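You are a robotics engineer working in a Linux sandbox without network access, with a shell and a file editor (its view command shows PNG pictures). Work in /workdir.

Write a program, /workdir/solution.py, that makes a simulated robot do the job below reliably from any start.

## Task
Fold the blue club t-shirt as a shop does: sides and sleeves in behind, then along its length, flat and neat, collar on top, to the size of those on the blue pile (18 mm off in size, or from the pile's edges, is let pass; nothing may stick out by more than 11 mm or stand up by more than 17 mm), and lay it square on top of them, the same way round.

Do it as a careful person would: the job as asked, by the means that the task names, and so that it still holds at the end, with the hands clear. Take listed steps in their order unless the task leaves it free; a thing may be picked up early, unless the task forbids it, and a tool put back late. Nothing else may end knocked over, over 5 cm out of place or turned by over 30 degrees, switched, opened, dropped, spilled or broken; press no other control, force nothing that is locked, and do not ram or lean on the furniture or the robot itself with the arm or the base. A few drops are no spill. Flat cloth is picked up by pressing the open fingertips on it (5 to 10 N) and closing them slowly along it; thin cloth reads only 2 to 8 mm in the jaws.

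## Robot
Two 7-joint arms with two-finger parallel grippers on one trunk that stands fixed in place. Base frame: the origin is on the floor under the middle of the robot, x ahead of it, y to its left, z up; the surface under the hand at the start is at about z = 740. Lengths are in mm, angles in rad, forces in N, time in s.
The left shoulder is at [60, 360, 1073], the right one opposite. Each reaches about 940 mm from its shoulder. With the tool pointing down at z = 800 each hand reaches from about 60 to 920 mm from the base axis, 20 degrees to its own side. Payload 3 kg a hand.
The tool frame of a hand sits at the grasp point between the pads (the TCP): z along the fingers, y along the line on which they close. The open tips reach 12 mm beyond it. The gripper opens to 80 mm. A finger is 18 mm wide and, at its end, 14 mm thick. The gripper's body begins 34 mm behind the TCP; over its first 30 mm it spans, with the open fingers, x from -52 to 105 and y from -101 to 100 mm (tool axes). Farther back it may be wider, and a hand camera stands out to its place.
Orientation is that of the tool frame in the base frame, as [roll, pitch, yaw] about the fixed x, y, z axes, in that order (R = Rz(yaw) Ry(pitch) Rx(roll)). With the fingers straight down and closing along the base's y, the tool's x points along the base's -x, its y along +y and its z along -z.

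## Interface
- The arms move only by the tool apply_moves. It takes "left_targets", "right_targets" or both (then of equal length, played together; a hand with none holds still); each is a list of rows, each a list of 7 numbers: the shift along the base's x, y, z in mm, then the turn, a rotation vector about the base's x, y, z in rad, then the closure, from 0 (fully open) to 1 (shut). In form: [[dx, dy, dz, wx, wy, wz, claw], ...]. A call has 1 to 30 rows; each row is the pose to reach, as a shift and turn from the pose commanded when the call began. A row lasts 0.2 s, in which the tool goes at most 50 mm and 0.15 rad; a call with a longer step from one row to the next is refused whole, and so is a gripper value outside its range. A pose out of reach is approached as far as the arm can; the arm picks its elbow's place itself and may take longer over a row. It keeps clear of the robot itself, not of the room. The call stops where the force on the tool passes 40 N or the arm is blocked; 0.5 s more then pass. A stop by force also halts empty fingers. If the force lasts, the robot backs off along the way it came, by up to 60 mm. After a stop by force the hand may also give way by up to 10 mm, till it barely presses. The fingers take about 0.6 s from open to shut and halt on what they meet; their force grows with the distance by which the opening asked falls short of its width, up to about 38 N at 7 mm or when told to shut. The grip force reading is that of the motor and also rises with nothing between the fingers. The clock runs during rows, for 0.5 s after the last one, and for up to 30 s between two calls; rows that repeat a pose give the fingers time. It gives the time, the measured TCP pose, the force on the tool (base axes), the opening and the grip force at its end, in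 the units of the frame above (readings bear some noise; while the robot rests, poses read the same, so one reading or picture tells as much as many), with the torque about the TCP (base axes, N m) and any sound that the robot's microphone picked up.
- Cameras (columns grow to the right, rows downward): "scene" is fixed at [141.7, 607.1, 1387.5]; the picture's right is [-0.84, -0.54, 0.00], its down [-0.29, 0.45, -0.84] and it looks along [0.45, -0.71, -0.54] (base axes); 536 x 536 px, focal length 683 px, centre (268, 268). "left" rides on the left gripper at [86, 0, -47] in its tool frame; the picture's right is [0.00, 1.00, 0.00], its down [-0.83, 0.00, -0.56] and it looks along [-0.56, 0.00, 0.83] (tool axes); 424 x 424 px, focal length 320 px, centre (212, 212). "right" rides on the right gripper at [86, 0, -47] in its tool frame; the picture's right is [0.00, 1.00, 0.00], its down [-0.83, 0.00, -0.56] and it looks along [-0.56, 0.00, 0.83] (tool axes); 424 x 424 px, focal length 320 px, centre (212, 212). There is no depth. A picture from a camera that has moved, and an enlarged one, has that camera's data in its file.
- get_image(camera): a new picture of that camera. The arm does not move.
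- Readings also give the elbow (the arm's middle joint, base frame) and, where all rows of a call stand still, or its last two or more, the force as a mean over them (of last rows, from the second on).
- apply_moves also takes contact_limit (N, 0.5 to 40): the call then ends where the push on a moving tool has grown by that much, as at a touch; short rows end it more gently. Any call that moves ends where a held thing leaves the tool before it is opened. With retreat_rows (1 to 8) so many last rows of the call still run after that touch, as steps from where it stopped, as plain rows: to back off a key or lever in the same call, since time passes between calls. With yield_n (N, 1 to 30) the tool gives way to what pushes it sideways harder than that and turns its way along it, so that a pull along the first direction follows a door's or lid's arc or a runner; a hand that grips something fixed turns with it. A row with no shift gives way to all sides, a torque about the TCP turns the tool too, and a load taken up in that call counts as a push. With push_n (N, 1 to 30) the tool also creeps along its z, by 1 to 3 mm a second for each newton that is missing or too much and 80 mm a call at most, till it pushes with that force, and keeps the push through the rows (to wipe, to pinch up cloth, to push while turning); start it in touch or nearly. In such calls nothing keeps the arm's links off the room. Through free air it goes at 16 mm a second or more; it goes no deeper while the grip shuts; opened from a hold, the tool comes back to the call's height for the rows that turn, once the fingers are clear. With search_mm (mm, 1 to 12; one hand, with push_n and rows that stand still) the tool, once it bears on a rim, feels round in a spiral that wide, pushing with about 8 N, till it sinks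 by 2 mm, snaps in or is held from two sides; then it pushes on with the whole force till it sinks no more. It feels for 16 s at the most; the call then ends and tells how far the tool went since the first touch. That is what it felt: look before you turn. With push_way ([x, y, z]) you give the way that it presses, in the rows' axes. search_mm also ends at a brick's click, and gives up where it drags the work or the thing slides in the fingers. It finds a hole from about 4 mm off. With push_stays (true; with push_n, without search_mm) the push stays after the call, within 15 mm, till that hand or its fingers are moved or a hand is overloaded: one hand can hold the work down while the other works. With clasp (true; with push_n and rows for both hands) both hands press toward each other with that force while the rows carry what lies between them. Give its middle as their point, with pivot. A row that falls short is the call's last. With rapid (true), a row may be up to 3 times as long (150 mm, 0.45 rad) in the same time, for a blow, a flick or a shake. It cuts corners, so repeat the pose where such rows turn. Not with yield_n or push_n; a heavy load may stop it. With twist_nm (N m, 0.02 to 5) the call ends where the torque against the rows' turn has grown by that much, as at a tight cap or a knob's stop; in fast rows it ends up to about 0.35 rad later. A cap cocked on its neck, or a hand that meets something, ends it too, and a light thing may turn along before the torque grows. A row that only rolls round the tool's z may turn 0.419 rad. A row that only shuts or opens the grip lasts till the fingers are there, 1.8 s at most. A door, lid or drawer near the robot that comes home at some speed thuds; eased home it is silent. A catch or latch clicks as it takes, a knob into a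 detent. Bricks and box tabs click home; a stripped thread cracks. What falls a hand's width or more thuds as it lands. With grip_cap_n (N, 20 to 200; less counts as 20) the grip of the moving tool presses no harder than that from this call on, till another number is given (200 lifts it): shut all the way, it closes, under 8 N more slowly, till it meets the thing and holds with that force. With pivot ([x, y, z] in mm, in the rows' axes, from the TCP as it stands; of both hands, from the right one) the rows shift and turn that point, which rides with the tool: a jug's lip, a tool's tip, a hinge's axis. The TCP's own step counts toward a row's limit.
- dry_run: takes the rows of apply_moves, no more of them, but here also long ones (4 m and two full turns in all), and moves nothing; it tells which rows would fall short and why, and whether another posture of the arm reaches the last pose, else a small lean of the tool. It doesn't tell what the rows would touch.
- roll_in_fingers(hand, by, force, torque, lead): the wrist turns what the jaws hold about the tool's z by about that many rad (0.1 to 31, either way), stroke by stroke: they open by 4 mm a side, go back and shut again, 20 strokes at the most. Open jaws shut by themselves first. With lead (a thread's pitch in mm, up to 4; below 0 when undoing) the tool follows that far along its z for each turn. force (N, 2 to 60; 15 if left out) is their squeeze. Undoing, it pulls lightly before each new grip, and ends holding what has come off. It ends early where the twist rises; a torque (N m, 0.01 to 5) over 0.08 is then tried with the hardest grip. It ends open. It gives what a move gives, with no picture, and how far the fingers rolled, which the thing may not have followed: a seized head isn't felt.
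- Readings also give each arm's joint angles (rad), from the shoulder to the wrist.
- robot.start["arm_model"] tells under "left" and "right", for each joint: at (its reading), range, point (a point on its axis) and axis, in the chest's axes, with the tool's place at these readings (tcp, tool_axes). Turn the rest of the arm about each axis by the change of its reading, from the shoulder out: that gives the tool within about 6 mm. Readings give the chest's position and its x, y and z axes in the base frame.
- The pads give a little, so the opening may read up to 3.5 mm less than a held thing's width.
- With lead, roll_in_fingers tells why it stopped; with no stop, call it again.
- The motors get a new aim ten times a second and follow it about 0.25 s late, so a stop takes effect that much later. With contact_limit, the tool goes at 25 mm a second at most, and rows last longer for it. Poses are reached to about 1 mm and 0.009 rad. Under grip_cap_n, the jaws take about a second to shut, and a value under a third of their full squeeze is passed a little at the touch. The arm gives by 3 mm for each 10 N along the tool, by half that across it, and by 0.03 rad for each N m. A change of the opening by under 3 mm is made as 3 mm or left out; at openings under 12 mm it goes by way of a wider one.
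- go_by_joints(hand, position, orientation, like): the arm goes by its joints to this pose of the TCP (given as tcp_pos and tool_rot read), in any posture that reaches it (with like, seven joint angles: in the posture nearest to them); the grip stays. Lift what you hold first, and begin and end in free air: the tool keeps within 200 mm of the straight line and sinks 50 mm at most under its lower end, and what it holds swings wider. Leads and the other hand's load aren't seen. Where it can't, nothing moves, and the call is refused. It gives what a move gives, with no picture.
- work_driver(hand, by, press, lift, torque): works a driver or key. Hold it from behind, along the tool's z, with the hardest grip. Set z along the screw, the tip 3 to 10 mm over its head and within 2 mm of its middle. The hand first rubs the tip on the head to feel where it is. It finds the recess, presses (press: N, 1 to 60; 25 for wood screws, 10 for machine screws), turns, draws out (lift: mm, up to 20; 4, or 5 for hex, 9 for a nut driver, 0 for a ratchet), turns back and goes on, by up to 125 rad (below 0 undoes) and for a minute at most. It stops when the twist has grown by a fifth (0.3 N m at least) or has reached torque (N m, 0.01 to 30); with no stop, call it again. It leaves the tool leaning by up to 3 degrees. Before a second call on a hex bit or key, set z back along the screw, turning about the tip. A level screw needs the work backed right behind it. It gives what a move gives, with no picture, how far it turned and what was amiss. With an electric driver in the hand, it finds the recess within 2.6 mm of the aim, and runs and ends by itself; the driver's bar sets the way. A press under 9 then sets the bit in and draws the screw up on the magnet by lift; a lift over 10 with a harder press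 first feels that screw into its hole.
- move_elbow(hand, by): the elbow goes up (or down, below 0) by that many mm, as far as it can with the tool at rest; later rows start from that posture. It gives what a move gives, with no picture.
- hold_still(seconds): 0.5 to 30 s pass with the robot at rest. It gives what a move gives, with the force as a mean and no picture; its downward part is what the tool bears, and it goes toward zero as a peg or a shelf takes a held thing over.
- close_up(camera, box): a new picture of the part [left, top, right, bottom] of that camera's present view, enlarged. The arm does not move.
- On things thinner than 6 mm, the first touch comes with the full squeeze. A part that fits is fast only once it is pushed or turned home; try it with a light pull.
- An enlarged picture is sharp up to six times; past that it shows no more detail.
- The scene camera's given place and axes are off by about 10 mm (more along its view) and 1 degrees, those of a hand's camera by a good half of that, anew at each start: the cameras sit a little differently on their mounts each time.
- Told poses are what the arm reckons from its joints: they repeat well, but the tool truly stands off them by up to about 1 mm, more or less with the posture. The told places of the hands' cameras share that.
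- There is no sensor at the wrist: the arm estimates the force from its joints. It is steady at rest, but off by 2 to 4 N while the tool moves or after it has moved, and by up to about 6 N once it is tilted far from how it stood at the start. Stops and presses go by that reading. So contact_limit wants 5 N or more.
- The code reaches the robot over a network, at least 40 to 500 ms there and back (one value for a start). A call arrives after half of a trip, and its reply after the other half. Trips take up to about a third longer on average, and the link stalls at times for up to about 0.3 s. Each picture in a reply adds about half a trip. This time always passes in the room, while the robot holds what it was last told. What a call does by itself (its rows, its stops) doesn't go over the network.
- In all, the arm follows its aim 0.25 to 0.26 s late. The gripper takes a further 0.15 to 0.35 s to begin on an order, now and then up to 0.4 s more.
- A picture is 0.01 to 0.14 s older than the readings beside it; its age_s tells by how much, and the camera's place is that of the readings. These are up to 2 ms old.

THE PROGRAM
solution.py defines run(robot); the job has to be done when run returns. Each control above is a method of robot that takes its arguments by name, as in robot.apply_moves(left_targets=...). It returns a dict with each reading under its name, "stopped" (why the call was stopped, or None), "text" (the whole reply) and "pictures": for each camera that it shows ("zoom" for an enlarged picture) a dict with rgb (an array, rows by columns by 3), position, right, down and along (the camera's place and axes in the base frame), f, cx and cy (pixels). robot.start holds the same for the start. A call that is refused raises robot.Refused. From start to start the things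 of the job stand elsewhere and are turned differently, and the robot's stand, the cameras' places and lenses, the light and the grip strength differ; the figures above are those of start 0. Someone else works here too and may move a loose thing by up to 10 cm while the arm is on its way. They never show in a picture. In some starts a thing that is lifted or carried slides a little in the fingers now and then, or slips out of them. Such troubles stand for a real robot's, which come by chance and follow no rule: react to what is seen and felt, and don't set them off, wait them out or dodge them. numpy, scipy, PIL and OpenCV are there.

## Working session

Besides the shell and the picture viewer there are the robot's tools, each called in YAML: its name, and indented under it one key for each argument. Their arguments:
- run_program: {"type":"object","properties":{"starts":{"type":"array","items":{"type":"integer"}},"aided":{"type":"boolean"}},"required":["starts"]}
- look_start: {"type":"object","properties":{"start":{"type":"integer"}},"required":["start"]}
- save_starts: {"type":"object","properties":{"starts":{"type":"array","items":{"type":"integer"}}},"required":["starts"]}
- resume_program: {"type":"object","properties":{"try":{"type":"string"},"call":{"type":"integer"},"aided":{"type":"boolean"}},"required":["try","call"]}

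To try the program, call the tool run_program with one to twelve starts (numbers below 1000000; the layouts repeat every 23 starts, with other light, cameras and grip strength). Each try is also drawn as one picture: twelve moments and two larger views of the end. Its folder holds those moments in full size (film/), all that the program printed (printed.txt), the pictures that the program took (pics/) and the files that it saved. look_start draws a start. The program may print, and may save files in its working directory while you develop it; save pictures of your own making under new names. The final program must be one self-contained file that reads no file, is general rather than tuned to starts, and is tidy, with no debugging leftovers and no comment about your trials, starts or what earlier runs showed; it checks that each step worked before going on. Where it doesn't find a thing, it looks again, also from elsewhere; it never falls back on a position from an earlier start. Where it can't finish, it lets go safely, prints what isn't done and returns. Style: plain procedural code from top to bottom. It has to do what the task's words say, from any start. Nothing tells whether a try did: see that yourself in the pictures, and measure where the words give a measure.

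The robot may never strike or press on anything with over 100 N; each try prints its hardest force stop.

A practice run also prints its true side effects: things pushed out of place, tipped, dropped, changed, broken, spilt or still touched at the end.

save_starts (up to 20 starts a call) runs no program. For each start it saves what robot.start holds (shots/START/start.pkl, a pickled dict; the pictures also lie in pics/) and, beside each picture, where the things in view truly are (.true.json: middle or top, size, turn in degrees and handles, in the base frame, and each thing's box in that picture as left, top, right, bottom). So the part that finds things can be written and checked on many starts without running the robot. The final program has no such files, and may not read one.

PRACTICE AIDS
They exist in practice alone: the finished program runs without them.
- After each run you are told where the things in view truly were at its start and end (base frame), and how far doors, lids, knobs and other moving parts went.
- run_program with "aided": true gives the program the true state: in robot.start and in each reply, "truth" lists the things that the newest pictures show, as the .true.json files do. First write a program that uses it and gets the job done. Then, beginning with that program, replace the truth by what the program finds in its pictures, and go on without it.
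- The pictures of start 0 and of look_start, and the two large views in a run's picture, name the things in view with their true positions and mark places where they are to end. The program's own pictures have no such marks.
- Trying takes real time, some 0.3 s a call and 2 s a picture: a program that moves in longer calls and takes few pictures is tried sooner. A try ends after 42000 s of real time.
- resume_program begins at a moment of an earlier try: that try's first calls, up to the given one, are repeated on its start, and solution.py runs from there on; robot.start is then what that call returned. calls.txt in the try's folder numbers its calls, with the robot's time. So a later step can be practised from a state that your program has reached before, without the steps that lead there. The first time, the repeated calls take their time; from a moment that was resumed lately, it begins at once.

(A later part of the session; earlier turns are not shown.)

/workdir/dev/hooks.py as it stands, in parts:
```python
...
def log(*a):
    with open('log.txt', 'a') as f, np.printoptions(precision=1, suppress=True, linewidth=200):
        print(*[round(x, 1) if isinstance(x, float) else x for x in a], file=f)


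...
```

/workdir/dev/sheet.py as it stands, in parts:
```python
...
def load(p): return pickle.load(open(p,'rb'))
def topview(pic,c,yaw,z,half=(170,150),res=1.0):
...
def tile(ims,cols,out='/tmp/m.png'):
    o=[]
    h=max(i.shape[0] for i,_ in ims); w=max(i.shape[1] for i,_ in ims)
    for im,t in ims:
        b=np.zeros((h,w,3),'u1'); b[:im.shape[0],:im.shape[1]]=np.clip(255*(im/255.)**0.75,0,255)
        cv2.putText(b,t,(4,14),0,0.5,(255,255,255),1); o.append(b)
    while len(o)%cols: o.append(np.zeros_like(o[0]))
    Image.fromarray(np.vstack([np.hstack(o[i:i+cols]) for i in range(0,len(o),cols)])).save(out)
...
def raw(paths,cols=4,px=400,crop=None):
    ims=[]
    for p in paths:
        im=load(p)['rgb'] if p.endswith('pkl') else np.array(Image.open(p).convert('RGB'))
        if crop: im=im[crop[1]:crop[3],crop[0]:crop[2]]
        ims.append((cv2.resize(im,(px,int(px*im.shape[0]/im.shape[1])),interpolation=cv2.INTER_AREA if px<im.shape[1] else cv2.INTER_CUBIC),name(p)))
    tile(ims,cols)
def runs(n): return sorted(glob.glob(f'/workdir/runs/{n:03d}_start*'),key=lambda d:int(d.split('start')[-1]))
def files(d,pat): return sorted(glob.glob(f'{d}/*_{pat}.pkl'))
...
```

```bash
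cd /workdir/dev && ls ../runs | grep ^014; for s in 0 1 3 4 5 7 9 12 14 18 19 22; do echo "== $s"; d=../runs/014_start$s; [ -f $d/log.txt ] || continue; sed -n '/CHECKPOINT bundle/,$p' $d/log.txt | cut -c1-150 | grep -v "^pile now\|CHECK"; grep -E "^   (strip|bundle)" $d/log.txt | cut -c1-150; done
```

```text
014_start0
014_start1
014_start12
014_start14
014_start18
014_start19
014_start22
014_start3
014_start4
014_start5
014_start7
014_start9
== 0
[pinched] t=140.3 real=3988 R[421, 27, 759, 102] w6.6/34.4 Fz10.0 top 786.0 c [506, 47, 753] neck [620, 43, 749] [[610, 150, 743], [632, 13, 749], [53
[carried] t=150.2 real=4314  top 1080.0 c [704, -398, 950] neck [748, -409, 859] [[674, -398, 792], [727, -405, 833], [732, -365, 924], [712, -368, 82
[laid] t=155.1 real=4483 R[467, -420, 807, 95] w6.4/33.5 Fz4.0 top 834.0 c [549, -411, 799] neck [654, -417, 822] [[668, -398, 791], [668, -414, 805],
[released] t=158.3 real=4590 R[466, -419, 914, 95] w24.4/0.0 Fz0.2 top 833.0 c [550, -411, 799] neck [656, -419, 815] [[668, -398, 791], [668, -415, 8
[placed] t=165.1 real=4619  top 833.0 c [550, -411, 799] neck [656, -419, 815] [[668, -398, 791], [668, -415, 802], [577, -376, 804], [662, -369, 787]
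   placed [ 556.  -408.5] 9.6 192.7 261.9 L [  4.  55.  89.  92.  92.  96. 102. 108.  86.] R [ 77.  81.  86.  92.  97. 101. 104. 104. 101.]
[patted] t=180.6 real=4836  top 830.0 c [549, -411, 798] neck [654, -417, 815] [[668, -397, 791], [668, -415, 802], [575, -374, 803], [662, -369, 787]
   patted [ 556.7 -408.4] 10.2 193.7 261.2 L [ 37.  56.  90.  92.  92.  98. 103. 108.  85.] R [ 75.  81.  86.  92.  97. 101. 104. 105. 101.]
   !! stopped in row 2 (right hand): the force on the tool changed by as much as was asked; the commanded pose now lies on the row's line, as far alon
[pinched] t=197.2 real=5053 R[468, -420, 804, 94] w7.6/31.0 Fz9.5 top 837.0 c [542, -413, 796] neck [632, -422, 826] [[668, -398, 791], [661, -411, 80
[carried] t=204.7 real=5291  top 1077.0 c [710, -395, 970] neck [763, -422, 895] [[703, -395, 810], [737, -404, 863], [722, -363, 947], [694, -325, 83
[laid] t=209.6 real=5438 R[468, -419, 807, 95] w6.8/32.7 Fz4.3 top 831.0 c [528, -406, 796] neck [623, -429, 813] [[669, -383, 786], [632, -404, 804],
[released] t=213.6 real=5599 R[466, -419, 914, 95] w23.8/0.0 Fz-0.2 top 832.0 c [526, -407, 796] neck [623, -429, 809] [[669, -383, 786], [632, -403, 
[again] t=221.9 real=5636  top 832.0 c [526, -407, 796] neck [623, -429, 809] [[669, -383, 786], [632, -403, 802], [551, -374, 807], [630, -321, 785]]
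   again [ 558.8 -404.6] 5.6 200.4 249.6 L [ 25.  70.  86.  97. 105. 108. 110.  90.  89.] R [ 85.  92.  92.  98. 101. 103. 104. 104. 104.]
   strip [549.6 152. ] 7.6 177.6 486.5 L [91. 91. 90. 90. 88. 88. 88. 92. 95.] R [96. 92. 89. 89. 89. 89. 88. 87. 86.]
   bundle [523.8  48.3] 12.0 202.2 245.5 L [ 27.  85.  89.  93.  98. 104. 109. 113. 118.] R [ 88.  89.  89.  92.  95. 104. 109. 113. 115.]
== 1
== 3
[pinched] t=165.3 real=4300 R[424, 28, 758, 98] w7.3/6.4 Fz8.1 top 773.0 c [506, 44, 752] neck [621, 47, 746] [[629, 127, 748], [648, 14, 752], [523, 
[fixed] t=166.3 real=4333 R[424, 28, 758, 98] w7.3/6.1 Fz8.1 top 773.0 c [506, 44, 752] neck [621, 47, 746] [[629, 127, 748], [648, 14, 752], [523, 11
[fixed] t=167.2 real=4363 R[424, 28, 758, 98] w7.3/5.9 Fz8.2 top 773.0 c [506, 44, 752] neck [621, 47, 746] [[629, 127, 748], [648, 14, 752], [523, 11
[carried] t=179.2 real=4712  top 1080.0 c [679, -530, 966] neck [753, -535, 871] [[676, -523, 828], [713, -546, 824], [671, -467, 943], [701, -528, 92
[laid] t=186.4 real=4929 R[442, -595, 806, 104] w6.7/4.4 Fz0.6 top 830.0 c [522, -574, 799] neck [637, -556, 816] [[629, -532, 788], [669, -576, 797],
[released] t=190.6 real=5034 R[387, -610, 900, 104] w23.7/0.0 Fz-2.4 top 830.0 c [521, -575, 799] neck [637, -556, 815] [[629, -532, 788], [669, -577,
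[placed] t=197.3 real=5058  top 830.0 c [521, -575, 799] neck [637, -556, 815] [[629, -532, 788], [669, -577, 797], [529, -502, 794], [563, -566, 806]
   placed [ 537.5 -571.4] 14.0 191.9 252.3 L [77. 86. 93. 95. 96. 98. 97. 99. 98.] R [68. 91. 92. 94. 97. 98. 99. 97. 97.]
[patted] t=215.8 real=5235  top 827.0 c [520, -574, 797] neck [634, -554, 816] [[630, -532, 788], [668, -575, 795], [529, -501, 793], [562, -565, 806]
   patted [ 535.1 -572.1] 14.1 192.1 253.6 L [73. 89. 93. 95. 95. 97. 97. 98. 98.] R [66. 92. 93. 93. 97. 98. 99. 98. 97.]
   !! stopped in row 2 (right hand): the force on the tool changed by as much as was asked; the commanded pose now lies on the row's line, as far alon
[pinched] t=239.4 real=5601 R[452, -594, 802, 104] w7.1/6.8 Fz9.5 top 835.0 c [514, -576, 795] neck [614, -561, 824] [[628, -533, 788], [663, -570, 79
[fixed] t=240.4 real=5642 R[452, -594, 802, 104] w7.1/7.2 Fz9.4 top 835.0 c [514, -576, 795] neck [614, -561, 824] [[628, -533, 788], [663, -570, 794]
[fixed] t=241.3 real=5678 R[452, -594, 802, 104] w7.1/7.2 Fz9.3 top 835.0 c [514, -576, 795] neck [614, -561, 824] [[628, -533, 788], [663, -570, 794]
[carried] t=249.7 real=5881  top 1079.0 c [680, -538, 979] neck [760, -545, 907] [[656, -537, 818], [741, -548, 845], [665, -481, 955], [707, -534, 94
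[laid] t=255.3 real=6050 R[440, -597, 806, 104] w6.3/4.2 Fz-0.6 top 832.0 c [508, -581, 797] neck [610, -581, 827] [[637, -523, 785], [656, -582, 793]
[released] t=259.4 real=6137 R[390, -608, 900, 104] w24.1/0.1 Fz-1.0 top 831.0 c [508, -582, 798] neck [611, -581, 826] [[637, -523, 785], [656, -582,
[again] t=266.2 real=6155  top 831.0 c [508, -582, 798] neck [611, -581, 826] [[637, -523, 785], [656, -582, 792], [514, -512, 792], [553, -571, 806]]
   again [ 535.1 -571.9] 13.5 191.4 252.5 L [50. 78. 93. 95. 95. 97. 98. 99. 99.] R [74. 87. 89. 94. 97. 98. 98. 97. 96.]
   strip [518.3 146.9] 7.9 189.0 490.5 L [94. 94. 94. 95. 95. 93. 93. 95. 95.] R [99. 95. 95. 95. 95. 95. 94. 94. 93.]
   bundle [525.8  41.8] 7.7 201.0 251.1 L [ 93. 100.  98.  98. 100. 101. 102. 104. 102.] R [ 92.  98.  97.  99.  99. 102. 103. 103. 101.]
== 4
[pinched] t=145.1 real=3901 R[411, 32, 758, 98] w6.0/23.8 Fz9.7 top 787.0 c [501, 44, 753] neck [616, 46, 758] [[626, 116, 747], [639, 9, 750], [528, 
[carried] t=156.3 real=4223  top 1069.0 c [665, -416, 947] neck [728, -459, 861] [[646, -383, 787], [683, -444, 819], [674, -368, 906], [660, -444, 90
[laid] t=161.9 real=4405 R[413, -423, 805, 94] w5.4/23.8 Fz-0.1 top 832.0 c [504, -423, 799] neck [612, -448, 827] [[632, -385, 799], [632, -439, 813]
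[released] t=165.6 real=4532 R[387, -424, 915, 94] w23.5/0.0 Fz-2.1 top 829.0 c [503, -423, 798] neck [612, -447, 823] [[632, -383, 799], [632, -438, 
[placed] t=173.8 real=4555  top 829.0 c [503, -423, 798] neck [612, -447, 823] [[632, -383, 799], [632, -438, 811], [541, -363, 799], [549, -461, 795]
   placed [ 511.1 -417.5] 1.8 190.7 252.4 L [ 51.  81.  89.  93.  95.  97.  98. 100.  94.] R [ 89.  91.  89.  93.  94.  96.  98. 100.  92.]
   !! None ["right hand out of reach, approached as far as the arm can: row 2 (row 2: the arm would meet the robot's body; short by 23.0 mm and 0.0 ra
   !! None ['right hand out of reach, approached as far as the arm can: row 5 (row 5: joint 5, 6 at its end (1 is at the shoulder); short by 23.0 mm a
   !! None ['right hand out of reach, approached as far as the arm can: row 1 (row 1: joint 5, 6 at its end (1 is at the shoulder); short by 10.0 mm a
[patted] t=204.8 real=4786  top 828.0 c [502, -423, 798] neck [611, -445, 823] [[632, -383, 799], [632, -438, 811], [540, -362, 799], [549, -461, 795]
   patted [ 510.3 -418. ] 2.0 190.6 252.4 L [50. 82. 90. 93. 95. 97. 97. 99. 96.] R [ 87.  89.  90.  93.  95.  96.  99. 100.  92.]
   !! None ["right hand out of reach, approached as far as the arm can: row 1 (row 1: the arm would meet the robot's body; short by 17.0 mm and 0.0 ra
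   strip [544.8 156.6] 7.3 182.8 490.5 L [97. 97. 94. 93. 90. 89. 90. 93. 95.] R [92. 92. 93. 93. 93. 91. 90. 88. 86.]
   bundle [524.2  46.4] 7.7 192.1 241.4 L [ 87.  90.  89.  92.  94.  96. 100. 104. 103.] R [ 90.  90.  86.  90.  96.  97. 100. 102. 104.]
== 5
[pinched] t=142.2 real=3952 R[408, 31, 757, 99] w5.6/38.1 Fz9.5 top 778.0 c [495, 44, 751] neck [611, 46, 748] [[611, 100, 747], [634, 17, 753], [516,
[carried] t=151.9 real=4252  top 1084.0 c [799, -350, 964] neck [850, -396, 868] [[829, -340, 836], [805, -362, 828], [804, -297, 931], [790, -385, 91
[laid] t=158.4 real=4467 R[540, -326, 805, 86] w5.0/35.2 Fz2.6 top 828.0 c [629, -338, 798] neck [734, -385, 822] [[758, -330, 800], [752, -361, 796],
[released] t=161.6 real=4556 R[476, -321, 894, 86] w23.8/0.0 Fz2.3 top 827.0 c [629, -339, 798] neck [735, -385, 820] [[758, -329, 799], [752, -361, 7
[placed] t=167.8 real=4571  top 827.0 c [629, -339, 798] neck [735, -385, 820] [[758, -329, 799], [752, -361, 795], [669, -284, 802], [674, -379, 790]
   placed [ 640.9 -335.3] -3.8 191.3 250.5 L [29. 84. 93. 95. 95. 96. 97. 98. 97.] R [79. 90. 93. 95. 96. 97. 97. 96. 96.]
   !! None ['right hand out of reach, approached as far as the arm can: row 3 (row 3: joint 6 at its end (1 is at the shoulder); short by 20.0 mm and 
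[patted] t=190.1 real=4795  top 827.0 c [628, -338, 797] neck [734, -384, 820] [[758, -330, 799], [752, -361, 795], [669, -284, 802], [674, -379, 790]
   patted [ 639.2 -335.7] -3.7 190.4 251.7 L [41. 84. 93. 94. 95. 97. 96. 97. 97.] R [77. 88. 92. 94. 96. 97. 97. 96. 96.]
   strip [551.5 222.6] 7.5 182.7 491.5 L [96. 95. 94. 93. 91. 90. 90. 93. 94.] R [92. 91. 93. 93. 92. 90. 89. 89. 89.]
   bundle [520.6  46.6] 8.9 197.3 250.7 L [ 89.  93.  92.  95.  97. 100. 101. 104. 104.] R [ 86.  95.  94.  95.  97. 100. 101. 104. 106.]
== 7
== 9
[pinched] t=144.4 real=3933 R[405, 35, 757, 95] w4.6/38.9 Fz10.0 top 780.0 c [494, 43, 753] neck [612, 42, 746] [[608, 102, 747], [632, -5, 747], [525
[carried] t=155.6 real=4237  top 1080.0 c [797, -519, 932] neck [864, -525, 855] [[733, -531, 800], [735, -553, 796], [783, -483, 863], [776, -441, 81
[laid] t=161.2 real=4386 R[568, -588, 805, 106] w4.3/38.0 Fz0.6 top 843.0 c [674, -554, 803] neck [778, -582, 822] [[733, -534, 783], [735, -554, 783]
[released] t=164.5 real=4483 R[497, -608, 895, 106] w24.3/0.1 Fz-0.2 top 843.0 c [674, -554, 803] neck [779, -582, 817] [[733, -534, 783], [735, -554,
[placed] t=171.1 real=4501  top 843.0 c [674, -554, 803] neck [779, -582, 817] [[733, -534, 783], [735, -554, 783], [734, -498, 810], [765, -433, 781]
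   placed [ 671.5 -558.5] 15.0 192.4 259.8 L [ 29.  83.  90.  94.  96.  96. 101. 101. 100.] R [ 28.  89.  91.  95.  96.  97.  98. 101. 103.]
[patted] t=192.3 real=4668  top 842.0 c [673, -554, 802] neck [777, -584, 817] [[733, -534, 783], [735, -554, 783], [734, -499, 810], [763, -433, 782]
   patted [ 669.5 -559.8] 15.0 193.2 256.6 L [ 30.  83.  91.  94.  95.  97. 101. 103. 102.] R [ 28.  89.  90.  94.  96.  96.  99. 103. 106.]
   !! stopped in row 2 (right hand): the force on the tool changed by as much as was asked; the commanded pose now lies on the row's line, as far alon
[pinched] t=212.7 real=4916 R[559, -591, 799, 106] w3.9/40.5 Fz9.4 top 841.0 c [663, -556, 800] neck [757, -592, 828] [[733, -534, 783], [734, -556, 7
[carried] t=221.2 real=5115  top 1079.0 c [799, -519, 929] neck [861, -554, 861] [[765, -519, 792], [759, -539, 798], [806, -495, 848], [790, -422, 80
[laid] t=226.7 real=5261 R[568, -588, 806, 106] w3.8/40.1 Fz2.3 top 836.0 c [682, -554, 800] neck [773, -604, 811] [[767, -518, 783], [760, -537, 783]
[released] t=230.1 real=5335 R[497, -608, 895, 106] w23.8/0.2 Fz0.1 top 836.0 c [681, -554, 800] neck [772, -604, 810] [[767, -518, 783], [759, -538, 
[again] t=236.7 real=5355  top 836.0 c [681, -554, 800] neck [772, -604, 810] [[767, -518, 783], [759, -538, 783], [765, -517, 811], [774, -425, 777]]
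   again [ 671.2 -560.4] 13.5 205.8 254.3 L [ 28.  84.  91.  93.  97. 109. 113. 115. 113.] R [ 31.  90.  91.  95.  96. 101. 110. 120.  90.]
   strip [519.8 143.7] 7.9 193.8 491.5 L [ 97. 100.  99.  98.  98.  97.  95.  94.  92.] R [96. 97. 98. 99. 98. 96. 95. 92. 90.]
   bundle [523.3  42.6] 4.4 203.8 250.3 L [ 96.  94.  96.  97. 101. 104. 106. 105. 102.] R [ 38. 101.  95.  95. 102. 105. 105. 106. 105.]
== 12
== 14
== 18
== 19
== 22
```

```bash
cd /workdir/dev && for s in 1 7 12 14 18 19 22; do echo "== $s: $(ls -A ../runs/014_start$s | tr '\n' ' ')"; done
python3 - <<'E'
import sys; sys.path.insert(0,'/workdir/dev')
from sheet import *
p=[]
for s in (0,3,4,5,9):
    d=f'/workdir/runs/014_start{s}'
    p+=[files(d,'bundle')[-1],files(d,'grip')[0],files(d,'hangR')[0],files(d,'tow')[0],files(d,'placed')[-1]]
raw(p,5,340)
E
```

```text
== 1: .link 01_shirt.pkl 02_shirt.pkl 03_pile.pkl 04_pile.pkl 05_shirt.pkl log.txt pics printed.txt solution.py 
== 7: .link 01_shirt.pkl 02_pile.pkl 03_shirt.pkl log.txt pics printed.txt solution.py 
== 12: .link 01_shirt.pkl 02_pile.pkl 03_pile.pkl 04_shirt.pkl log.txt pics printed.txt solution.py 
== 14: .link 01_shirt.pkl 02_pile.pkl 03_shirt.pkl log.txt pics printed.txt solution.py 
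== 18: .link 01_shirt.pkl 02_pile.pkl 03_pile.pkl 04_shirt.pkl log.txt pics printed.txt solution.py 
== 19: .link 01_shirt.pkl 02_shirt.pkl 03_pile.pkl 04_pile.pkl 05_shirt.pkl log.txt pics printed.txt solution.py 
== 22: .link 01_shirt.pkl 02_shirt.pkl 03_pile.pkl 04_pile.pkl 05_shirt.pkl log.txt pics printed.txt solution.py 
```

View /tmp/m.png

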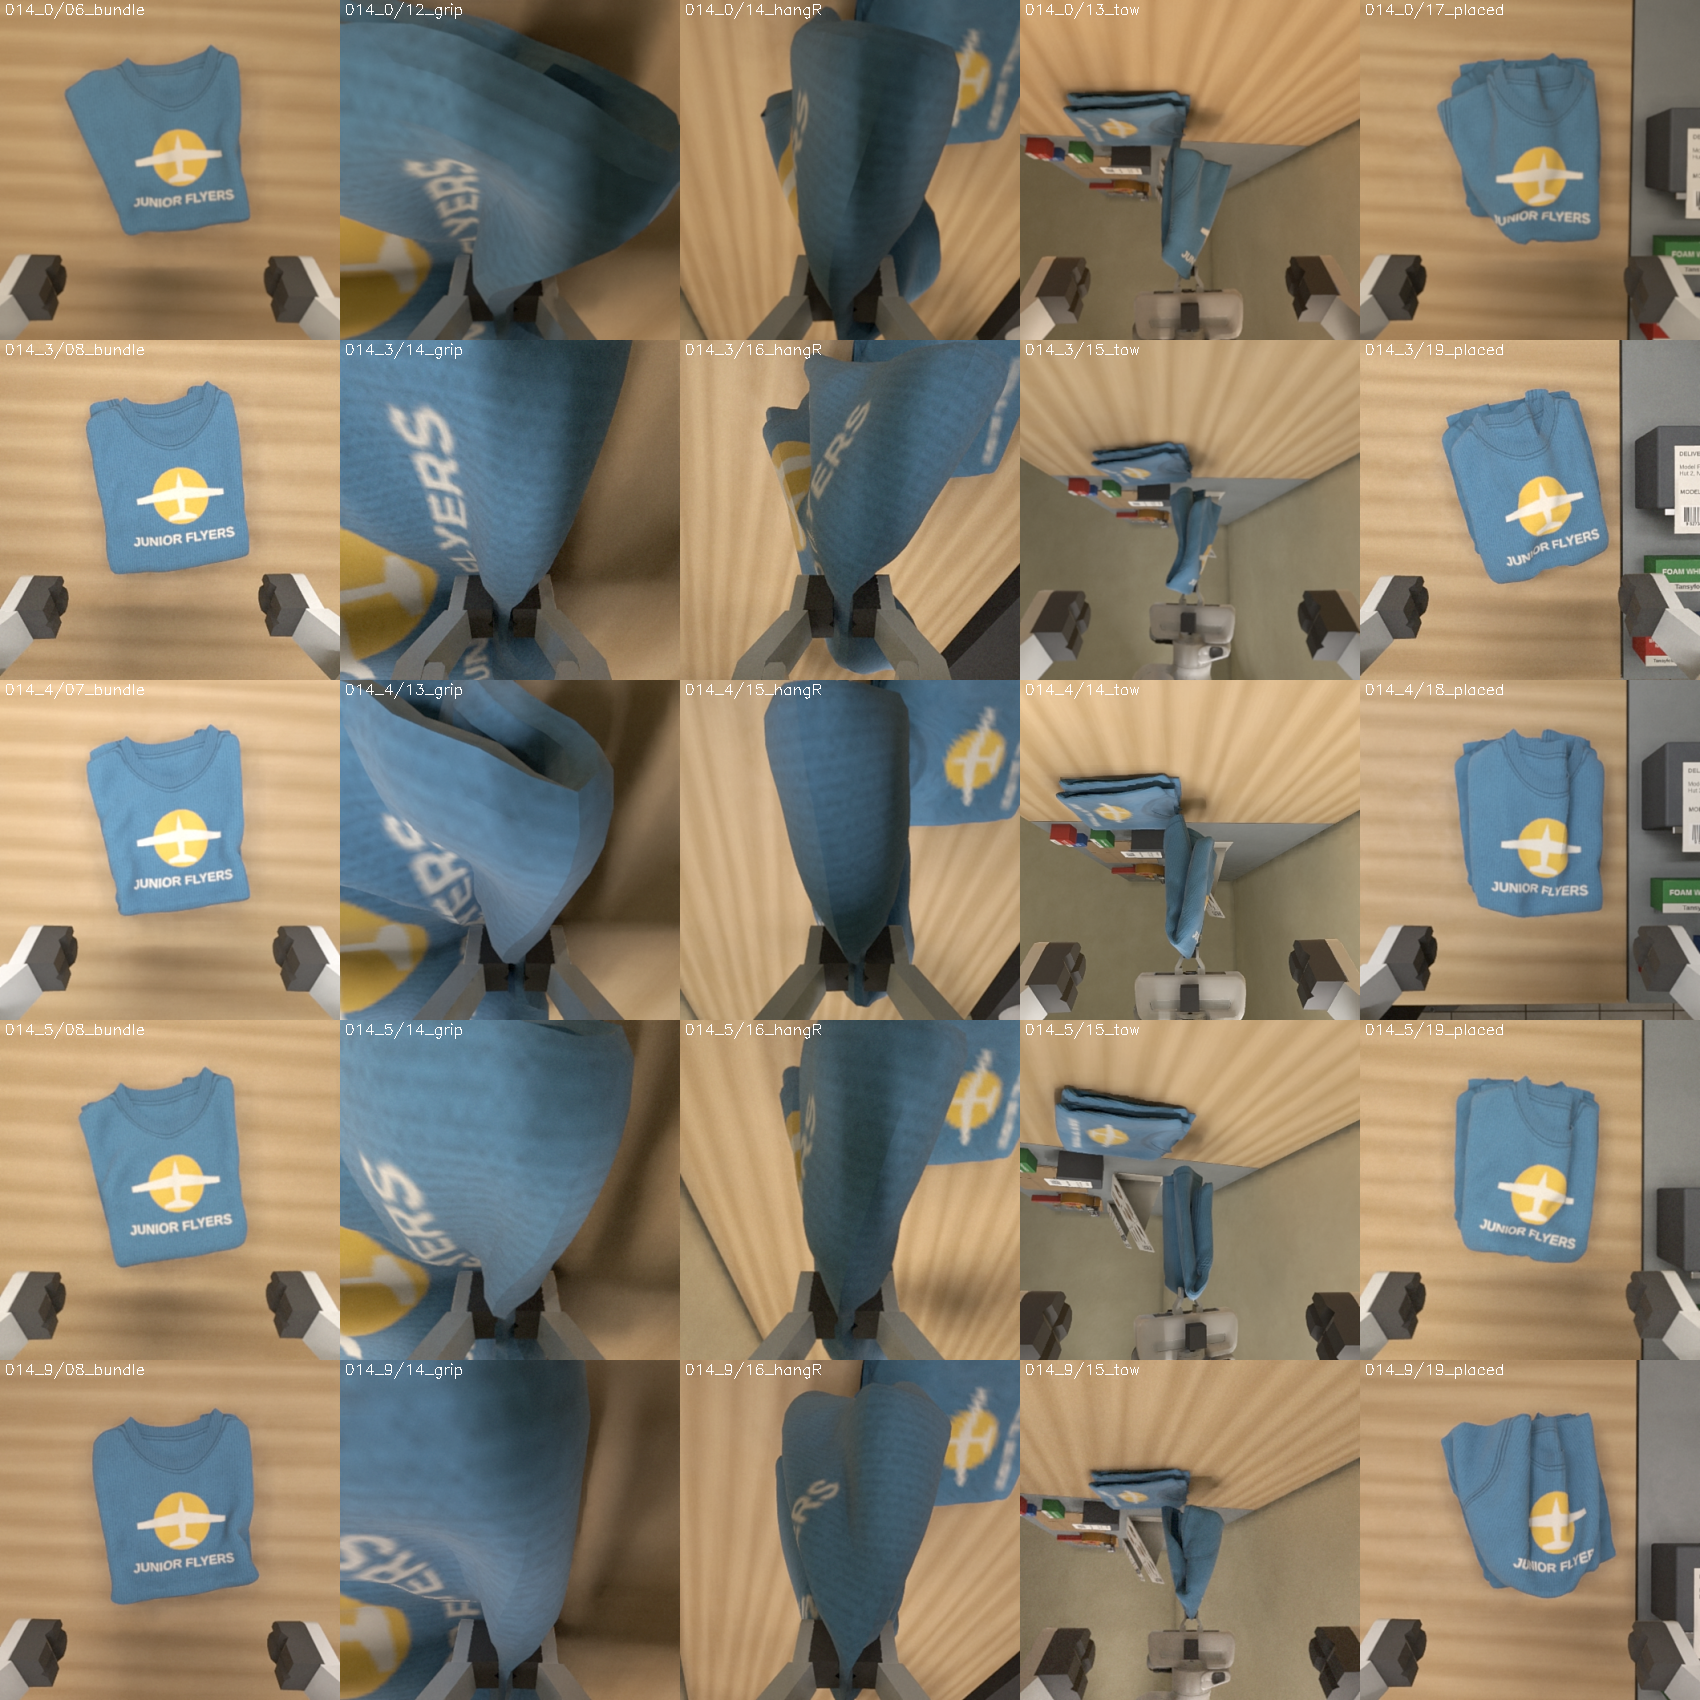

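```bash
cd /workdir/dev && for s in 1 7 12 14 18 19 22; do stat -c '%y' ../runs/014_start$s/log.txt | cut -c12-19; done | tr '\n' ' '; echo; tail -2 ../runs/014_start1/log.txt | cut -c1-120
for d in ../runs/013_start{0,1,3,4,7,9,12,14,18,22} ../runs/014_start{0,3,4,5,9}; do echo "== $d $(head -1 $d/log.txt | grep -o "'W': [0-9]*, 's': [0-9]*, 'lam': [0-9]*, 'lopen': [0-9]*")"; sed -n '/CHECKPOINT strip/,/CHECKPOINT bundle/p' $d/log.txt | grep -E "^\[(pinched|hang|bundle)" | sed -E 's/ t=[0-9.]* real=[0-9]*//; s/ Fz[-0-9.]*//g; s/, /,/g' | cut -c1-200; done
```

```text
09:30:21 09:30:56 09:41:32 09:30:24 09:30:37 09:30:32 09:37:59 
[flat] t=41.0 real=95  top 747.0 c [507, -2, 742] neck [731, -13, 742] [[257, 192, 742], [239, -172, 743], [620, -283, 7
goal [280. 110.]
== ../runs/013_start0 'W': 198, 's': 100, 'lam': 10, 'lopen': 44
[pinched] L[540,205,758,-82] w6.4/31.6 R[553,108,758,98] w6.0/34.6 top 767.0 c [563,155,746] neck [766,170,742] [[326,176,742],[331,91,742],[659,231,746],[684,111,741]]
[hang]  top 1021.0 c [708,155,901] neck [731,150,780] [[703,214,788],[714,92,773],[715,175,845],[688,145,832]]
[bundle]  top 784.0 c [523,129,754] neck [651,127,742] [[614,199,752],[646,83,752],[575,158,753],[580,125,747]]
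== ../runs/013_start1 'W': 198, 's': 120, 'lam': 0, 'lopen': 44
[pinched] L[518,206,757,-84] w7.4/14.8 R[530,87,756,96] w6.8/25.3 top 765.0 c [537,145,747] neck [740,160,742] [[298,163,742],[309,90,741],[641,216,748],[645,100,741]]
[hang]  top 1027.0 c [712,141,907] neck [750,130,793] [[711,190,785],[719,65,777],[735,171,851],[700,155,844]]
[bundle]  top 774.0 c [512,117,752] neck [637,111,742] [[616,182,745],[633,46,745],[575,151,754],[554,142,746]]
== ../runs/013_start3 'W': 198, 's': 140, 'lam': 0, 'lopen': 44
[pinched] L[513,211,756,-84] w7.8/6.1 R[528,72,757,96] w8.8/11.4 top 763.0 c [537,142,746] neck [742,165,742] [[293,168,742],[308,86,741],[644,219,745],[642,100,741]]
[hang]  top 1021.0 c [715,138,902] neck [758,143,788] [[714,216,776],[727,76,783],[737,170,838],[718,121,850]]
[bundle]  top 778.0 c [528,118,752] neck [653,127,742] [[637,208,751],[636,65,755],[594,153,747],[576,105,745]]
== ../runs/013_start4 'W': 190, 's': 84, 'lam': 17, 'lopen': 44
[pinched] L[536,196,758,-83] w8.2/5.2 R[546,114,758,97] w8.7/8.2 top 771.0 c [557,156,747] neck [761,176,742] [[316,161,742],[324,104,741],[656,228,744],[681,97,741]]
[hang]  top 1022.0 c [711,160,902] neck [733,158,781] [[702,213,780],[709,135,779],[721,217,869],[685,152,836]]
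[bundle]  top 773.0 c [527,136,753] neck [655,147,742] [[627,206,745],[634,122,749],[560,199,755],[578,139,745]]
== ../runs/013_start7 'W': 204, 's': 108, 'lam': 8, 'lopen': 55
[pinched] L[533,219,758,-84] w6.8/28.5 R[542,112,757,96] w7.2/7.6 top 770.0 c [549,168,746] neck [747,195,742] [[317,189,742],[328,111,741],[654,240,745],[662,123,741]]
[hang]  top 1032.0 c [714,166,911] neck [751,170,798] [[709,212,787],[726,121,788],[733,212,864],[698,193,852]]
[bundle]  top 777.0 c [512,148,752] neck [638,159,742] [[614,202,745],[628,108,746],[566,197,755],[552,179,745]]
== ../runs/013_start9 'W': 190, 's': 120, 'lam': 0, 'lopen': 44
[pinched] L[511,202,756,-82] w6.1/37.0 R[527,85,758,98] w6.5/36.2 top 762.0 c [534,145,746] neck [741,160,742] [[298,159,742],[299,84,742],[624,211,745],[651,91,741]]
[hang]  top 1025.0 c [709,145,904] neck [742,140,785] [[701,186,788],[713,76,775],[718,195,862],[702,114,842]]
[bundle]  top 777.0 c [531,119,752] neck [658,125,742] [[628,175,746],[644,63,747],[575,179,753],[586,102,745]]
== ../runs/013_start12 'W': 198, 's': 120, 'lam': 0, 'lopen': 44
[pinched] L[516,230,757,-84] w6.7/34.6 R[529,112,757,96] w6.7/35.1 top 763.0 c [539,171,746] neck [745,197,742] [[295,174,742],[310,121,741],[651,246,745],[656,118,741]]
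[hang]  top 1024.0 c [701,170,904] neck [727,174,785] [[698,233,777],[692,125,786],[720,199,841],[682,156,846]]
[bundle]  top 783.0 c [525,148,755] neck [652,168,749] [[638,211,745],[618,119,750],[596,172,761],[562,137,747]]
== ../runs/013_start14 'W': 198, 's': 108, 'lam': 16, 'lopen': 44
[pinched] L[523,200,758,-82] w7.2/14.6 R[538,94,757,98] w8.4/11.5 top 765.0 c [545,145,747] neck [750,163,742] [[304,152,742],[318,74,741],[644,223,745],[653,106,741]]
[hang]  top 1022.0 c [712,144,904] neck [742,140,785] [[697,185,782],[725,82,775],[722,194,861],[692,146,849]]
[bundle]  top 784.0 c [523,119,753] neck [650,124,742] [[619,211,745],[648,39,748],[578,162,760],[561,136,745]]
== ../runs/013_start18 'W': 182, 's': 84, 'lam': 17, 'lopen': 44
[pinched] L[519,183,758,-82] w8.2/13.4 R[532,101,759,98] w8.5/10.8 top 765.0 c [541,143,747] neck [745,154,742] [[306,126,742],[308,90,742],[632,228,746],[669,139,753]]
[hang]  top 1019.0 c [716,145,900] neck [758,144,783] [[700,173,783],[734,106,773],[725,202,859],[718,124,836]]
[bundle]  top 772.0 c [531,118,752] neck [659,124,742] [[624,162,747],[656,89,752],[569,185,762],[584,93,745]]
== ../runs/013_start22 'W': 198, 's': 100, 'lam': 10, 'lopen': 55
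[pinched] L[538,192,758,-81] w7.6/9.3 R[554,94,758,99] w8.3/8.9 top 772.0 c [560,146,747] neck [761,165,742] [[338,154,742],[329,66,742],[637,229,746],[683,114,741]]
[hang]  top 1030.0 c [707,144,909] neck [735,129,789] [[698,193,800],[720,79,773],[726,169,861],[704,142,837]]
[bundle]  top 773.0 c [523,117,753] neck [650,120,742] [[607,185,751],[648,69,747],[564,151,757],[591,122,753]]
== ../runs/014_start0 'W': 188, 's': 84, 'lam': 17, 'lopen': 44
[pinched] L[551,194,758,-83] w3.2/37.8 R[562,112,758,98] w6.2/35.3 top 764.0 c [563,148,747] neck [767,161,742] [[327,142,742],[326,98,742],[658,224,744],[687,87,741]]
[hang]  top 1020.0 c [697,74,896] neck [722,63,793] [[683,160,758],[708,36,758],[707,119,865],[697,72,797]]
[bundle]  top 779.0 c [522,51,754] neck [636,47,747] [[624,154,743],[645,19,747],[556,97,760],[616,66,755]]
== ../runs/014_start3 'W': 188, 's': 84, 'lam': 17, 'lopen': 44
[pinched] L[519,190,758,-82] w8.4/9.2 R[532,107,758,98] w6.5/21.1 top 765.0 c [530,146,746] neck [734,161,742] [[290,146,742],[300,84,742],[622,235,745],[646,100,742]]
[hang]  top 1022.0 c [697,71,905] neck [726,63,797] [[696,122,763],[716,29,762],[706,146,886],[680,56,860]]
[bundle]  top 772.0 c [515,45,753] neck [633,47,749] [[637,127,747],[656,13,750],[535,121,759],[551,41,745]]
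== ../runs/014_start4 'W': 188, 's': 84, 'lam': 17, 'lopen': 44
[pinched] L[547,199,758,-83] w7.7/6.4 R[557,116,758,98] w6.8/19.5 top 765.0 c [556,156,747] neck [759,172,742] [[313,169,742],[319,111,742],[648,236,745],[678,95,741]]
[hang]  top 1020.0 c [694,72,902] neck [719,71,793] [[688,122,760],[697,32,756],[704,132,874],[708,32,856]]
[bundle]  top 779.0 c [516,46,753] neck [634,51,753] [[638,121,747],[653,13,750],[542,114,754],[567,12,756]]
== ../runs/014_start5 'W': 188, 's': 84, 'lam': 17, 'lopen': 44
[pinched] L[553,265,759,-82] w7.9/14.0 R[564,183,759,97] w7.6/15.3 top 766.0 c [566,222,746] neck [771,236,742] [[330,219,742],[330,176,741],[662,301,745],[692,163,741]]
[hang]  top 1022.0 c [693,73,903] neck [715,67,793] [[681,107,774],[699,37,759],[696,142,880],[703,30,848]]
[bundle]  top 772.0 c [508,47,752] neck [629,52,751] [[622,103,748],[643,22,753],[531,118,754],[569,12,752]]
== ../runs/014_start9 'W': 188, 's': 84, 'lam': 17, 'lopen': 44
[pinched] L[520,186,758,-82] w5.8/37.5 R[533,104,759,98] w5.5/38.1 top 766.0 c [533,145,746] neck [739,164,742] [[302,141,742],[298,82,742],[621,232,746],[650,95,741]]
[hang]  top 1023.0 c [695,70,905] neck [715,63,795] [[688,102,775],[701,25,759],[712,124,875],[672,78,845]]
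[bundle]  top 778.0 c [513,44,754] neck [634,44,747] [[626,104,749],[650,-2,747],[545,102,761],[563,69,750]]
```

```bash
cd /workdir && python3 - <<'E'
import json,glob,numpy as np
for s in range(23):
    T={}
    for f in glob.glob(f'shots/{s}/pics/*.true.json')+glob.glob(f'shots/{s}/*.true.json'):
        j=json.load(open(f))
        for t in (j if isinstance(j,list) else j.get('things',[])):
            T[t['name'],round(t['centre'][2])]=t
    if s==0: print([ (k,{a:b for a,b in v.items() if a not in('box','own_corners')}) for k,v in T.items()][:5])
    top=[t for (n,z),t in T.items() if 'folded' in n and z>765]; fe=[t for (n,z),t in T.items() if 'feeder' in n]
    sh=[t for (n,z),t in T.items() if 'club' in n]
    o=f'{s:2d} '
    if sh: o+=f"shirt {sh[0]['centre'][:2]} "
    if top:
        c=np.array(top[0]['centre'][:2]); a=np.radians(top[0]['yaw']+90); u=np.array([np.cos(a),np.sin(a)]); v=np.array([-u[1],u[0]])
        o+=f"pile {c} psi {top[0]['yaw']+90:.0f} "
        if fe:
            f=np.array(fe[0]['centre'][:2])
            cs=[f+[dx,59] for dx in(-60,60)]
            o+=f"feeder {f} corners(u,gap) "+str([(round((p-c)@u),round(-(p-c)@v-100)) for p in cs])
    print(o)
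E
```

```text
[(('blue club t-shirt', 742), {'name': 'blue club t-shirt', 'centre': [577.0, 90.0, 742.0], 'corners': [[311.0, 263.0, 742.0], [324.0, -102.0, 743.0], [713.0, -180.0, 743.0], [694.0, 368.0, 743.0]], 'top_z': 747.0, 'lies_open': 1.0, 'neck': [801.0, 97.0, 742.0]}), (('folded blue t-shirt', 771), {'name': 'folded blue t-shirt', 'centre': [580.0, -407.0, 771.0], 'size': [215.0, 244.0, 21.0], 'yaw': -84.0, 'tilt': 0, 'foot_top_z': [761.0, 781.0]}), (('folded blue t-shirt', 750), {'name': 'folded blue t-shirt', 'centre': [592.0, -398.0, 750.0], 'size': [215.0, 244.0, 21.0], 'yaw': -87.0, 'tilt': 0, 'foot_top_z': [738.0, 762.0]})]
 0 shirt [577.0, 90.0] pile [ 580. -407.] psi 6 
 1 shirt [507.0, -2.0] pile [ 717. -397.] psi 25 
 2 shirt [510.0, 39.0] pile [ 714. -428.] psi 0 
 3 shirt [531.0, -52.0] pile [ 555. -565.] psi 15 
 4 shirt [557.0, 49.0] pile [ 525. -415.] psi 5 
 5 shirt [584.0, 133.0] pile [ 655. -333.] psi -3 
 6 shirt [513.0, -98.0] pile [ 545. -524.] psi 8 
 7 shirt [547.0, 45.0] pile [ 603. -425.] psi -8 
 8 shirt [531.0, 40.0] pile [ 595. -447.] psi 9 
 9 shirt [538.0, -84.0] pile [ 677. -556.] psi 17 
10 shirt [556.0, -2.0] pile [ 550. -425.] psi -9 
11 shirt [555.0, -63.0] pile [ 565. -496.] psi -1 
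12 shirt [535.0, 58.0] pile [ 697. -452.] psi 24 
13 shirt [576.0, -71.0] pile [ 645. -511.] psi 9 
14 shirt [552.0, -4.0] pile [ 679. -449.] psi -11 
15 shirt [544.0, -20.0] pile [ 676. -491.] psi -7 
16 shirt [525.0, 3.0] pile [ 697. -410.] psi 3 
17 shirt [544.0, 9.0] pile [ 665. -410.] psi -10 feeder [ 556. -650.] corners(u,gap) [(-135, 108), (-17, 87)]
18 shirt [539.0, -72.0] pile [ 564. -547.] psi -12 
19 shirt [532.0, 142.0] pile [ 593. -384.] psi 4 
20 shirt [538.0, 29.0] pile [ 655. -451.] psi 10 
21 shirt [572.0, -89.0] pile [ 703. -525.] psi 5 
22 shirt [579.0, -81.0] pile [ 617. -561.] psi 7 
```

```bash
cd /workdir/dev && cat > hmap.py <<'E'
import sys; sys.path.insert(0,'/workdir/dev')
from sheet import *
def hmap(paths,c,yaw,floor,half=(150,135),res=1.0):
    pics=[load(p) for p in paths]
    for p in pics:
        g=np.log(p['rgb'].astype('f4').mean(2)+5); b=cv2.GaussianBlur(g,(0,0),0.7)-cv2.GaussianBlur(g,(0,0),4)
        p['raw']=p['rgb']; p['rgb']=b
    zs=np.arange(-2,62,1.0); cost=[]
    for z in zs:
        vs=[topview(p,c,yaw,floor+z,half,res) for p in pics]
        vs=[v/np.sqrt(cv2.GaussianBlur(v*v,(0,0),3)+2e-5) for v in vs]
        cost.append(cv2.GaussianBlur(np.var(vs,axis=0).astype('f4'),(0,0),3.5))
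    H=cv2.medianBlur(zs[np.argmin(cost,0)].astype('f4'),5)
    p=dict(pics[0],rgb=pics[0]['raw']); im=topview(p,c,yaw,floor+15,half,res)
    m=cv2.morphologyEx((im[...,2].astype(int)>im[...,0]).astype('u1'),cv2.MORPH_CLOSE,np.ones((3,3)))
    cs=cv2.findContours(m,0,1)[0]; m[:]=0; cv2.drawContours(m,[max(cs,key=cv2.contourArea)],-1,1,-1)
    m=cv2.erode(m,np.ones((7,7)))>0
    col=cv2.applyColorMap(np.uint8(np.clip(H/45*255,0,255)),cv2.COLORMAP_TURBO)[...,::-1].copy(); col[~m]=0
    return im,col,np.percentile(H[m],[10,50,75,90,97,99.5])
def grab(d,tag):
    import re
    l=[x for x in open(d+'/log.txt') if x.startswith('   '+tag)][-1]
    n=[float(x) for x in re.findall(r'-?\d+\.?\d*',l)]
    return n[:2],n[2]
if __name__=='__main__':
    A=[];B=[]
    for d in runs(int(sys.argv[1])):
        f=files(d,sys.argv[2])[-5:]
        if not f: continue
        c,yaw=grab(d,sys.argv[3])
        im,col,q=hmap(f,c,yaw,float(sys.argv[4]))
        print(d[-8:],q); A.append((im,d.split('start')[-1])); B.append((col,''))
    n=min(6,len(A)); o=[]
    for i in range(0,len(A),n):
        pad=[(A[0][0]*0,'')]*(n-len(A[i:i+n])); o+=A[i:i+n]+pad+B[i:i+n]+pad
    tile(o,n)
E
python3 hmap.py 14 sb bundle 740
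```

```text
4_start0 [ 9. 17. 21. 25. 26. 61.]
4_start3 [17.9 22.  24.  26.  27.  61. ]
4_start4 [10.   17.   21.   24.   28.   57.37]
4_start5 [10. 18. 20. 22. 26. 46.]
4_start9 [12. 19. 22. 25. 29. 33.]
```

View /tmp/m.png

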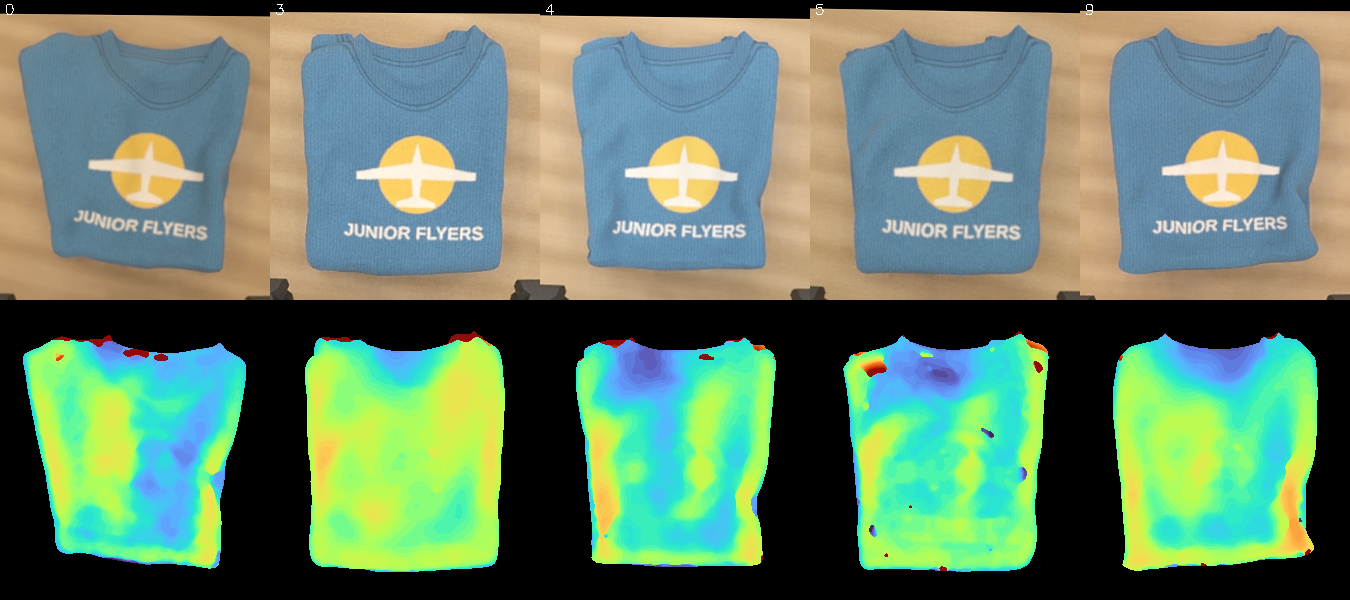

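```bash
cd /workdir/dev && python3 - <<'E'
import sys,re; sys.path.insert(0,'/workdir/dev')
from sheet import *
def nums(l): return [float(x) for x in re.findall(r'-?\d+\.?\d*',l)]
def ax(y): a=np.radians(y); return np.array([np.cos(a),np.sin(a)]),np.array([-np.sin(a),np.cos(a)])
def neck(l): return np.array(nums(l.split('neck')[1])[:2]), np.array(nums(l.split('neck')[1])[3:]).reshape(4,3)[:,:2]
def hand(l,h): return np.array(nums(l.split(h+'[')[1])[:2])
for d in runs(13)+runs(14):
    L=open(d+'/log.txt').read().split('\n')
    if not any(l.startswith('   strip') for l in L): continue
    W=eval(L[0])['W']
    st=nums([l for l in L if l.startswith('   strip')][0]); u,v=ax(st[2]); c=np.array(st[:2])
    n,cs=neck([l for l in L if l.startswith('[strip')][0])
    hf=nums([l for l in L if l.startswith('half')][0]); u1,v1=ax(hf[2]); h=np.array(hf[:2])
    rel=[l for l in L if l.startswith('[released')]; pin=[l for l in L if l.startswith('[pinched')]
    n1,cs1=neck(rel[0])
    fl=[l for l in L if l.startswith('[flat')][0]; n0,cs0=neck(fl); sp=nums([l for l in L if l.startswith('spread')][0]); u0,v0=ax(sp[2])
    print(d[-11:].replace('start',''),'W',W,'flat: neck %.0f hem %.0f'%((n0-sp[:2])@v0,(cs0[:2].mean(0)-sp[:2])@v0),
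      '| half: yaw %.1f neck %.0f Rhem %.0f Lhem %.0f edge-hand L %.0f R %.0f'%(hf[2],(n1-h)@v1,(cs1[1]-h)@v1+182.5,(cs1[0]-h)@v1-(W-182.5),W/2-(hand(rel[0],'L')-h)@v1,W/2-(hand(rel[0],'R')-h)@v1),
      '| strip: neck %.0f hem %.0f %.0f w %.0f'%((n-c)@v,(cs[0]-c)@v,(cs[1]-c)@v,st[3]), re.findall(r'w([\d.]+)/',pin[0]),re.findall(r'w([\d.]+)/',pin[1]))
E
```

```text
/013_0 W 198 flat: neck -9 hem 3 | half: yaw 7.1 neck -6 Rhem 8 Lhem 28 edge-hand L 15 R 14 | strip: neck -13 hem 49 -32 w 196 ['4.0', '4.2'] ['3.6', '3.6']
/013_1 W 198 flat: neck 1 hem -2 | half: yaw 6.6 neck 0 Rhem -4 Lhem 17 edge-hand L 16 R 16 | strip: neck -3 hem 37 -30 w 200 ['4.3', '3.7'] ['3.7', '3.7']
/013_3 W 198 flat: neck -3 hem -1 | half: yaw 7.1 neck 0 Rhem -1 Lhem 21 edge-hand L 15 R 11 | strip: neck -1 hem 41 -26 w 198 ['3.6', '3.8'] ['3.8', '4.0']
/013_4 W 190 flat: neck -6 hem 1 | half: yaw 7.0 neck -6 Rhem 4 Lhem 24 edge-hand L 14 R 11 | strip: neck -7 hem 30 -20 w 184 ['4.2', '4.2'] ['4.4', '4.1']
/013_5 W 190 flat: neck -4 hem -1 | half: yaw 7.1 neck 2 Rhem 4 Lhem 17 edge-hand L 15 R 13 | strip: neck -1 hem 29 -42 w 189 ['3.3', '3.3'] ['3.3', '3.0']
/013_7 W 204 flat: neck -0 hem 0 | half: yaw 5.4 neck 8 Rhem -4 Lhem 26 edge-hand L 6 R 17 | strip: neck 2 hem 40 -40 w 198 ['4.4', '3.6'] ['3.6', '2.0']
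/013_9 W 190 flat: neck -4 hem 2 | half: yaw 7.9 neck -8 Rhem 7 Lhem 18 edge-hand L 19 R 9 | strip: neck -14 hem 32 -29 w 192 ['3.1', '3.8'] ['4.6', '3.4']
013_12 W 198 flat: neck 1 hem -1 | half: yaw 6.6 neck 5 Rhem -2 Lhem 14 edge-hand L 11 R 13 | strip: neck 6 hem 26 -19 w 195 ['3.4', '5.9'] ['3.4', '3.4']
013_14 W 198 flat: neck -4 hem 1 | half: yaw 7.7 neck -7 Rhem -1 Lhem 21 edge-hand L 19 R 11 | strip: neck -11 hem 36 -37 w 199 ['4.6', '4.6'] ['4.9', '3.8']
013_18 W 182 flat: neck -4 hem 2 | half: yaw 7.5 neck -4 Rhem 2 Lhem 12 edge-hand L 13 R 7 | strip: neck -14 hem 16 -16 w 184 ['4.0', '4.3'] ['4.6', '3.6']
013_19 W 182 flat: neck -3 hem 3 | half: yaw 6.9 neck -1 Rhem 4 Lhem 21 edge-hand L 12 R 9 | strip: neck -4 hem 27 -13 w 184 ['4.5', '3.8'] ['3.8', '3.8']
013_22 W 198 flat: neck -6 hem 3 | half: yaw 8.4 neck -13 Rhem 15 Lhem 30 edge-hand L 19 R 5 | strip: neck -20 hem 41 -44 w 200 ['3.2', '2.9'] ['3.6', '3.6']
/014_0 W 188 flat: neck -11 hem 4 | half: yaw 7.2 neck -12 Rhem 4 Lhem 23 edge-hand L 15 R 11 | strip: neck -15 hem 20 -20 w 178 ['3.6', '3.4'] ['3.4', '3.6']
/014_3 W 188 flat: neck -6 hem 1 | half: yaw 7.9 neck -10 Rhem 8 Lhem 21 edge-hand L 20 R 11 | strip: neck -14 hem 29 -27 w 189 ['3.4', '3.6'] ['3.8', '3.8']
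/014_4 W 188 flat: neck -6 hem 1 | half: yaw 7.1 neck -7 Rhem 3 Lhem 26 edge-hand L 15 R 12 | strip: neck -10 hem 36 -14 w 183 ['3.7', '3.9'] ['3.9', '4.2']
/014_5 W 188 flat: neck -8 hem 1 | half: yaw 6.8 neck -8 Rhem 1 Lhem 19 edge-hand L 14 R 14 | strip: neck -13 hem 23 -15 w 183 ['3.0', '3.3'] ['3.3', '3.3']
/014_9 W 188 flat: neck -3 hem 0 | half: yaw 8.0 neck -8 Rhem 9 Lhem 19 edge-hand L 19 R 7 | strip: neck -12 hem 26 -30 w 194 ['3.1', '3.8'] ['4.6', '3.4']
```

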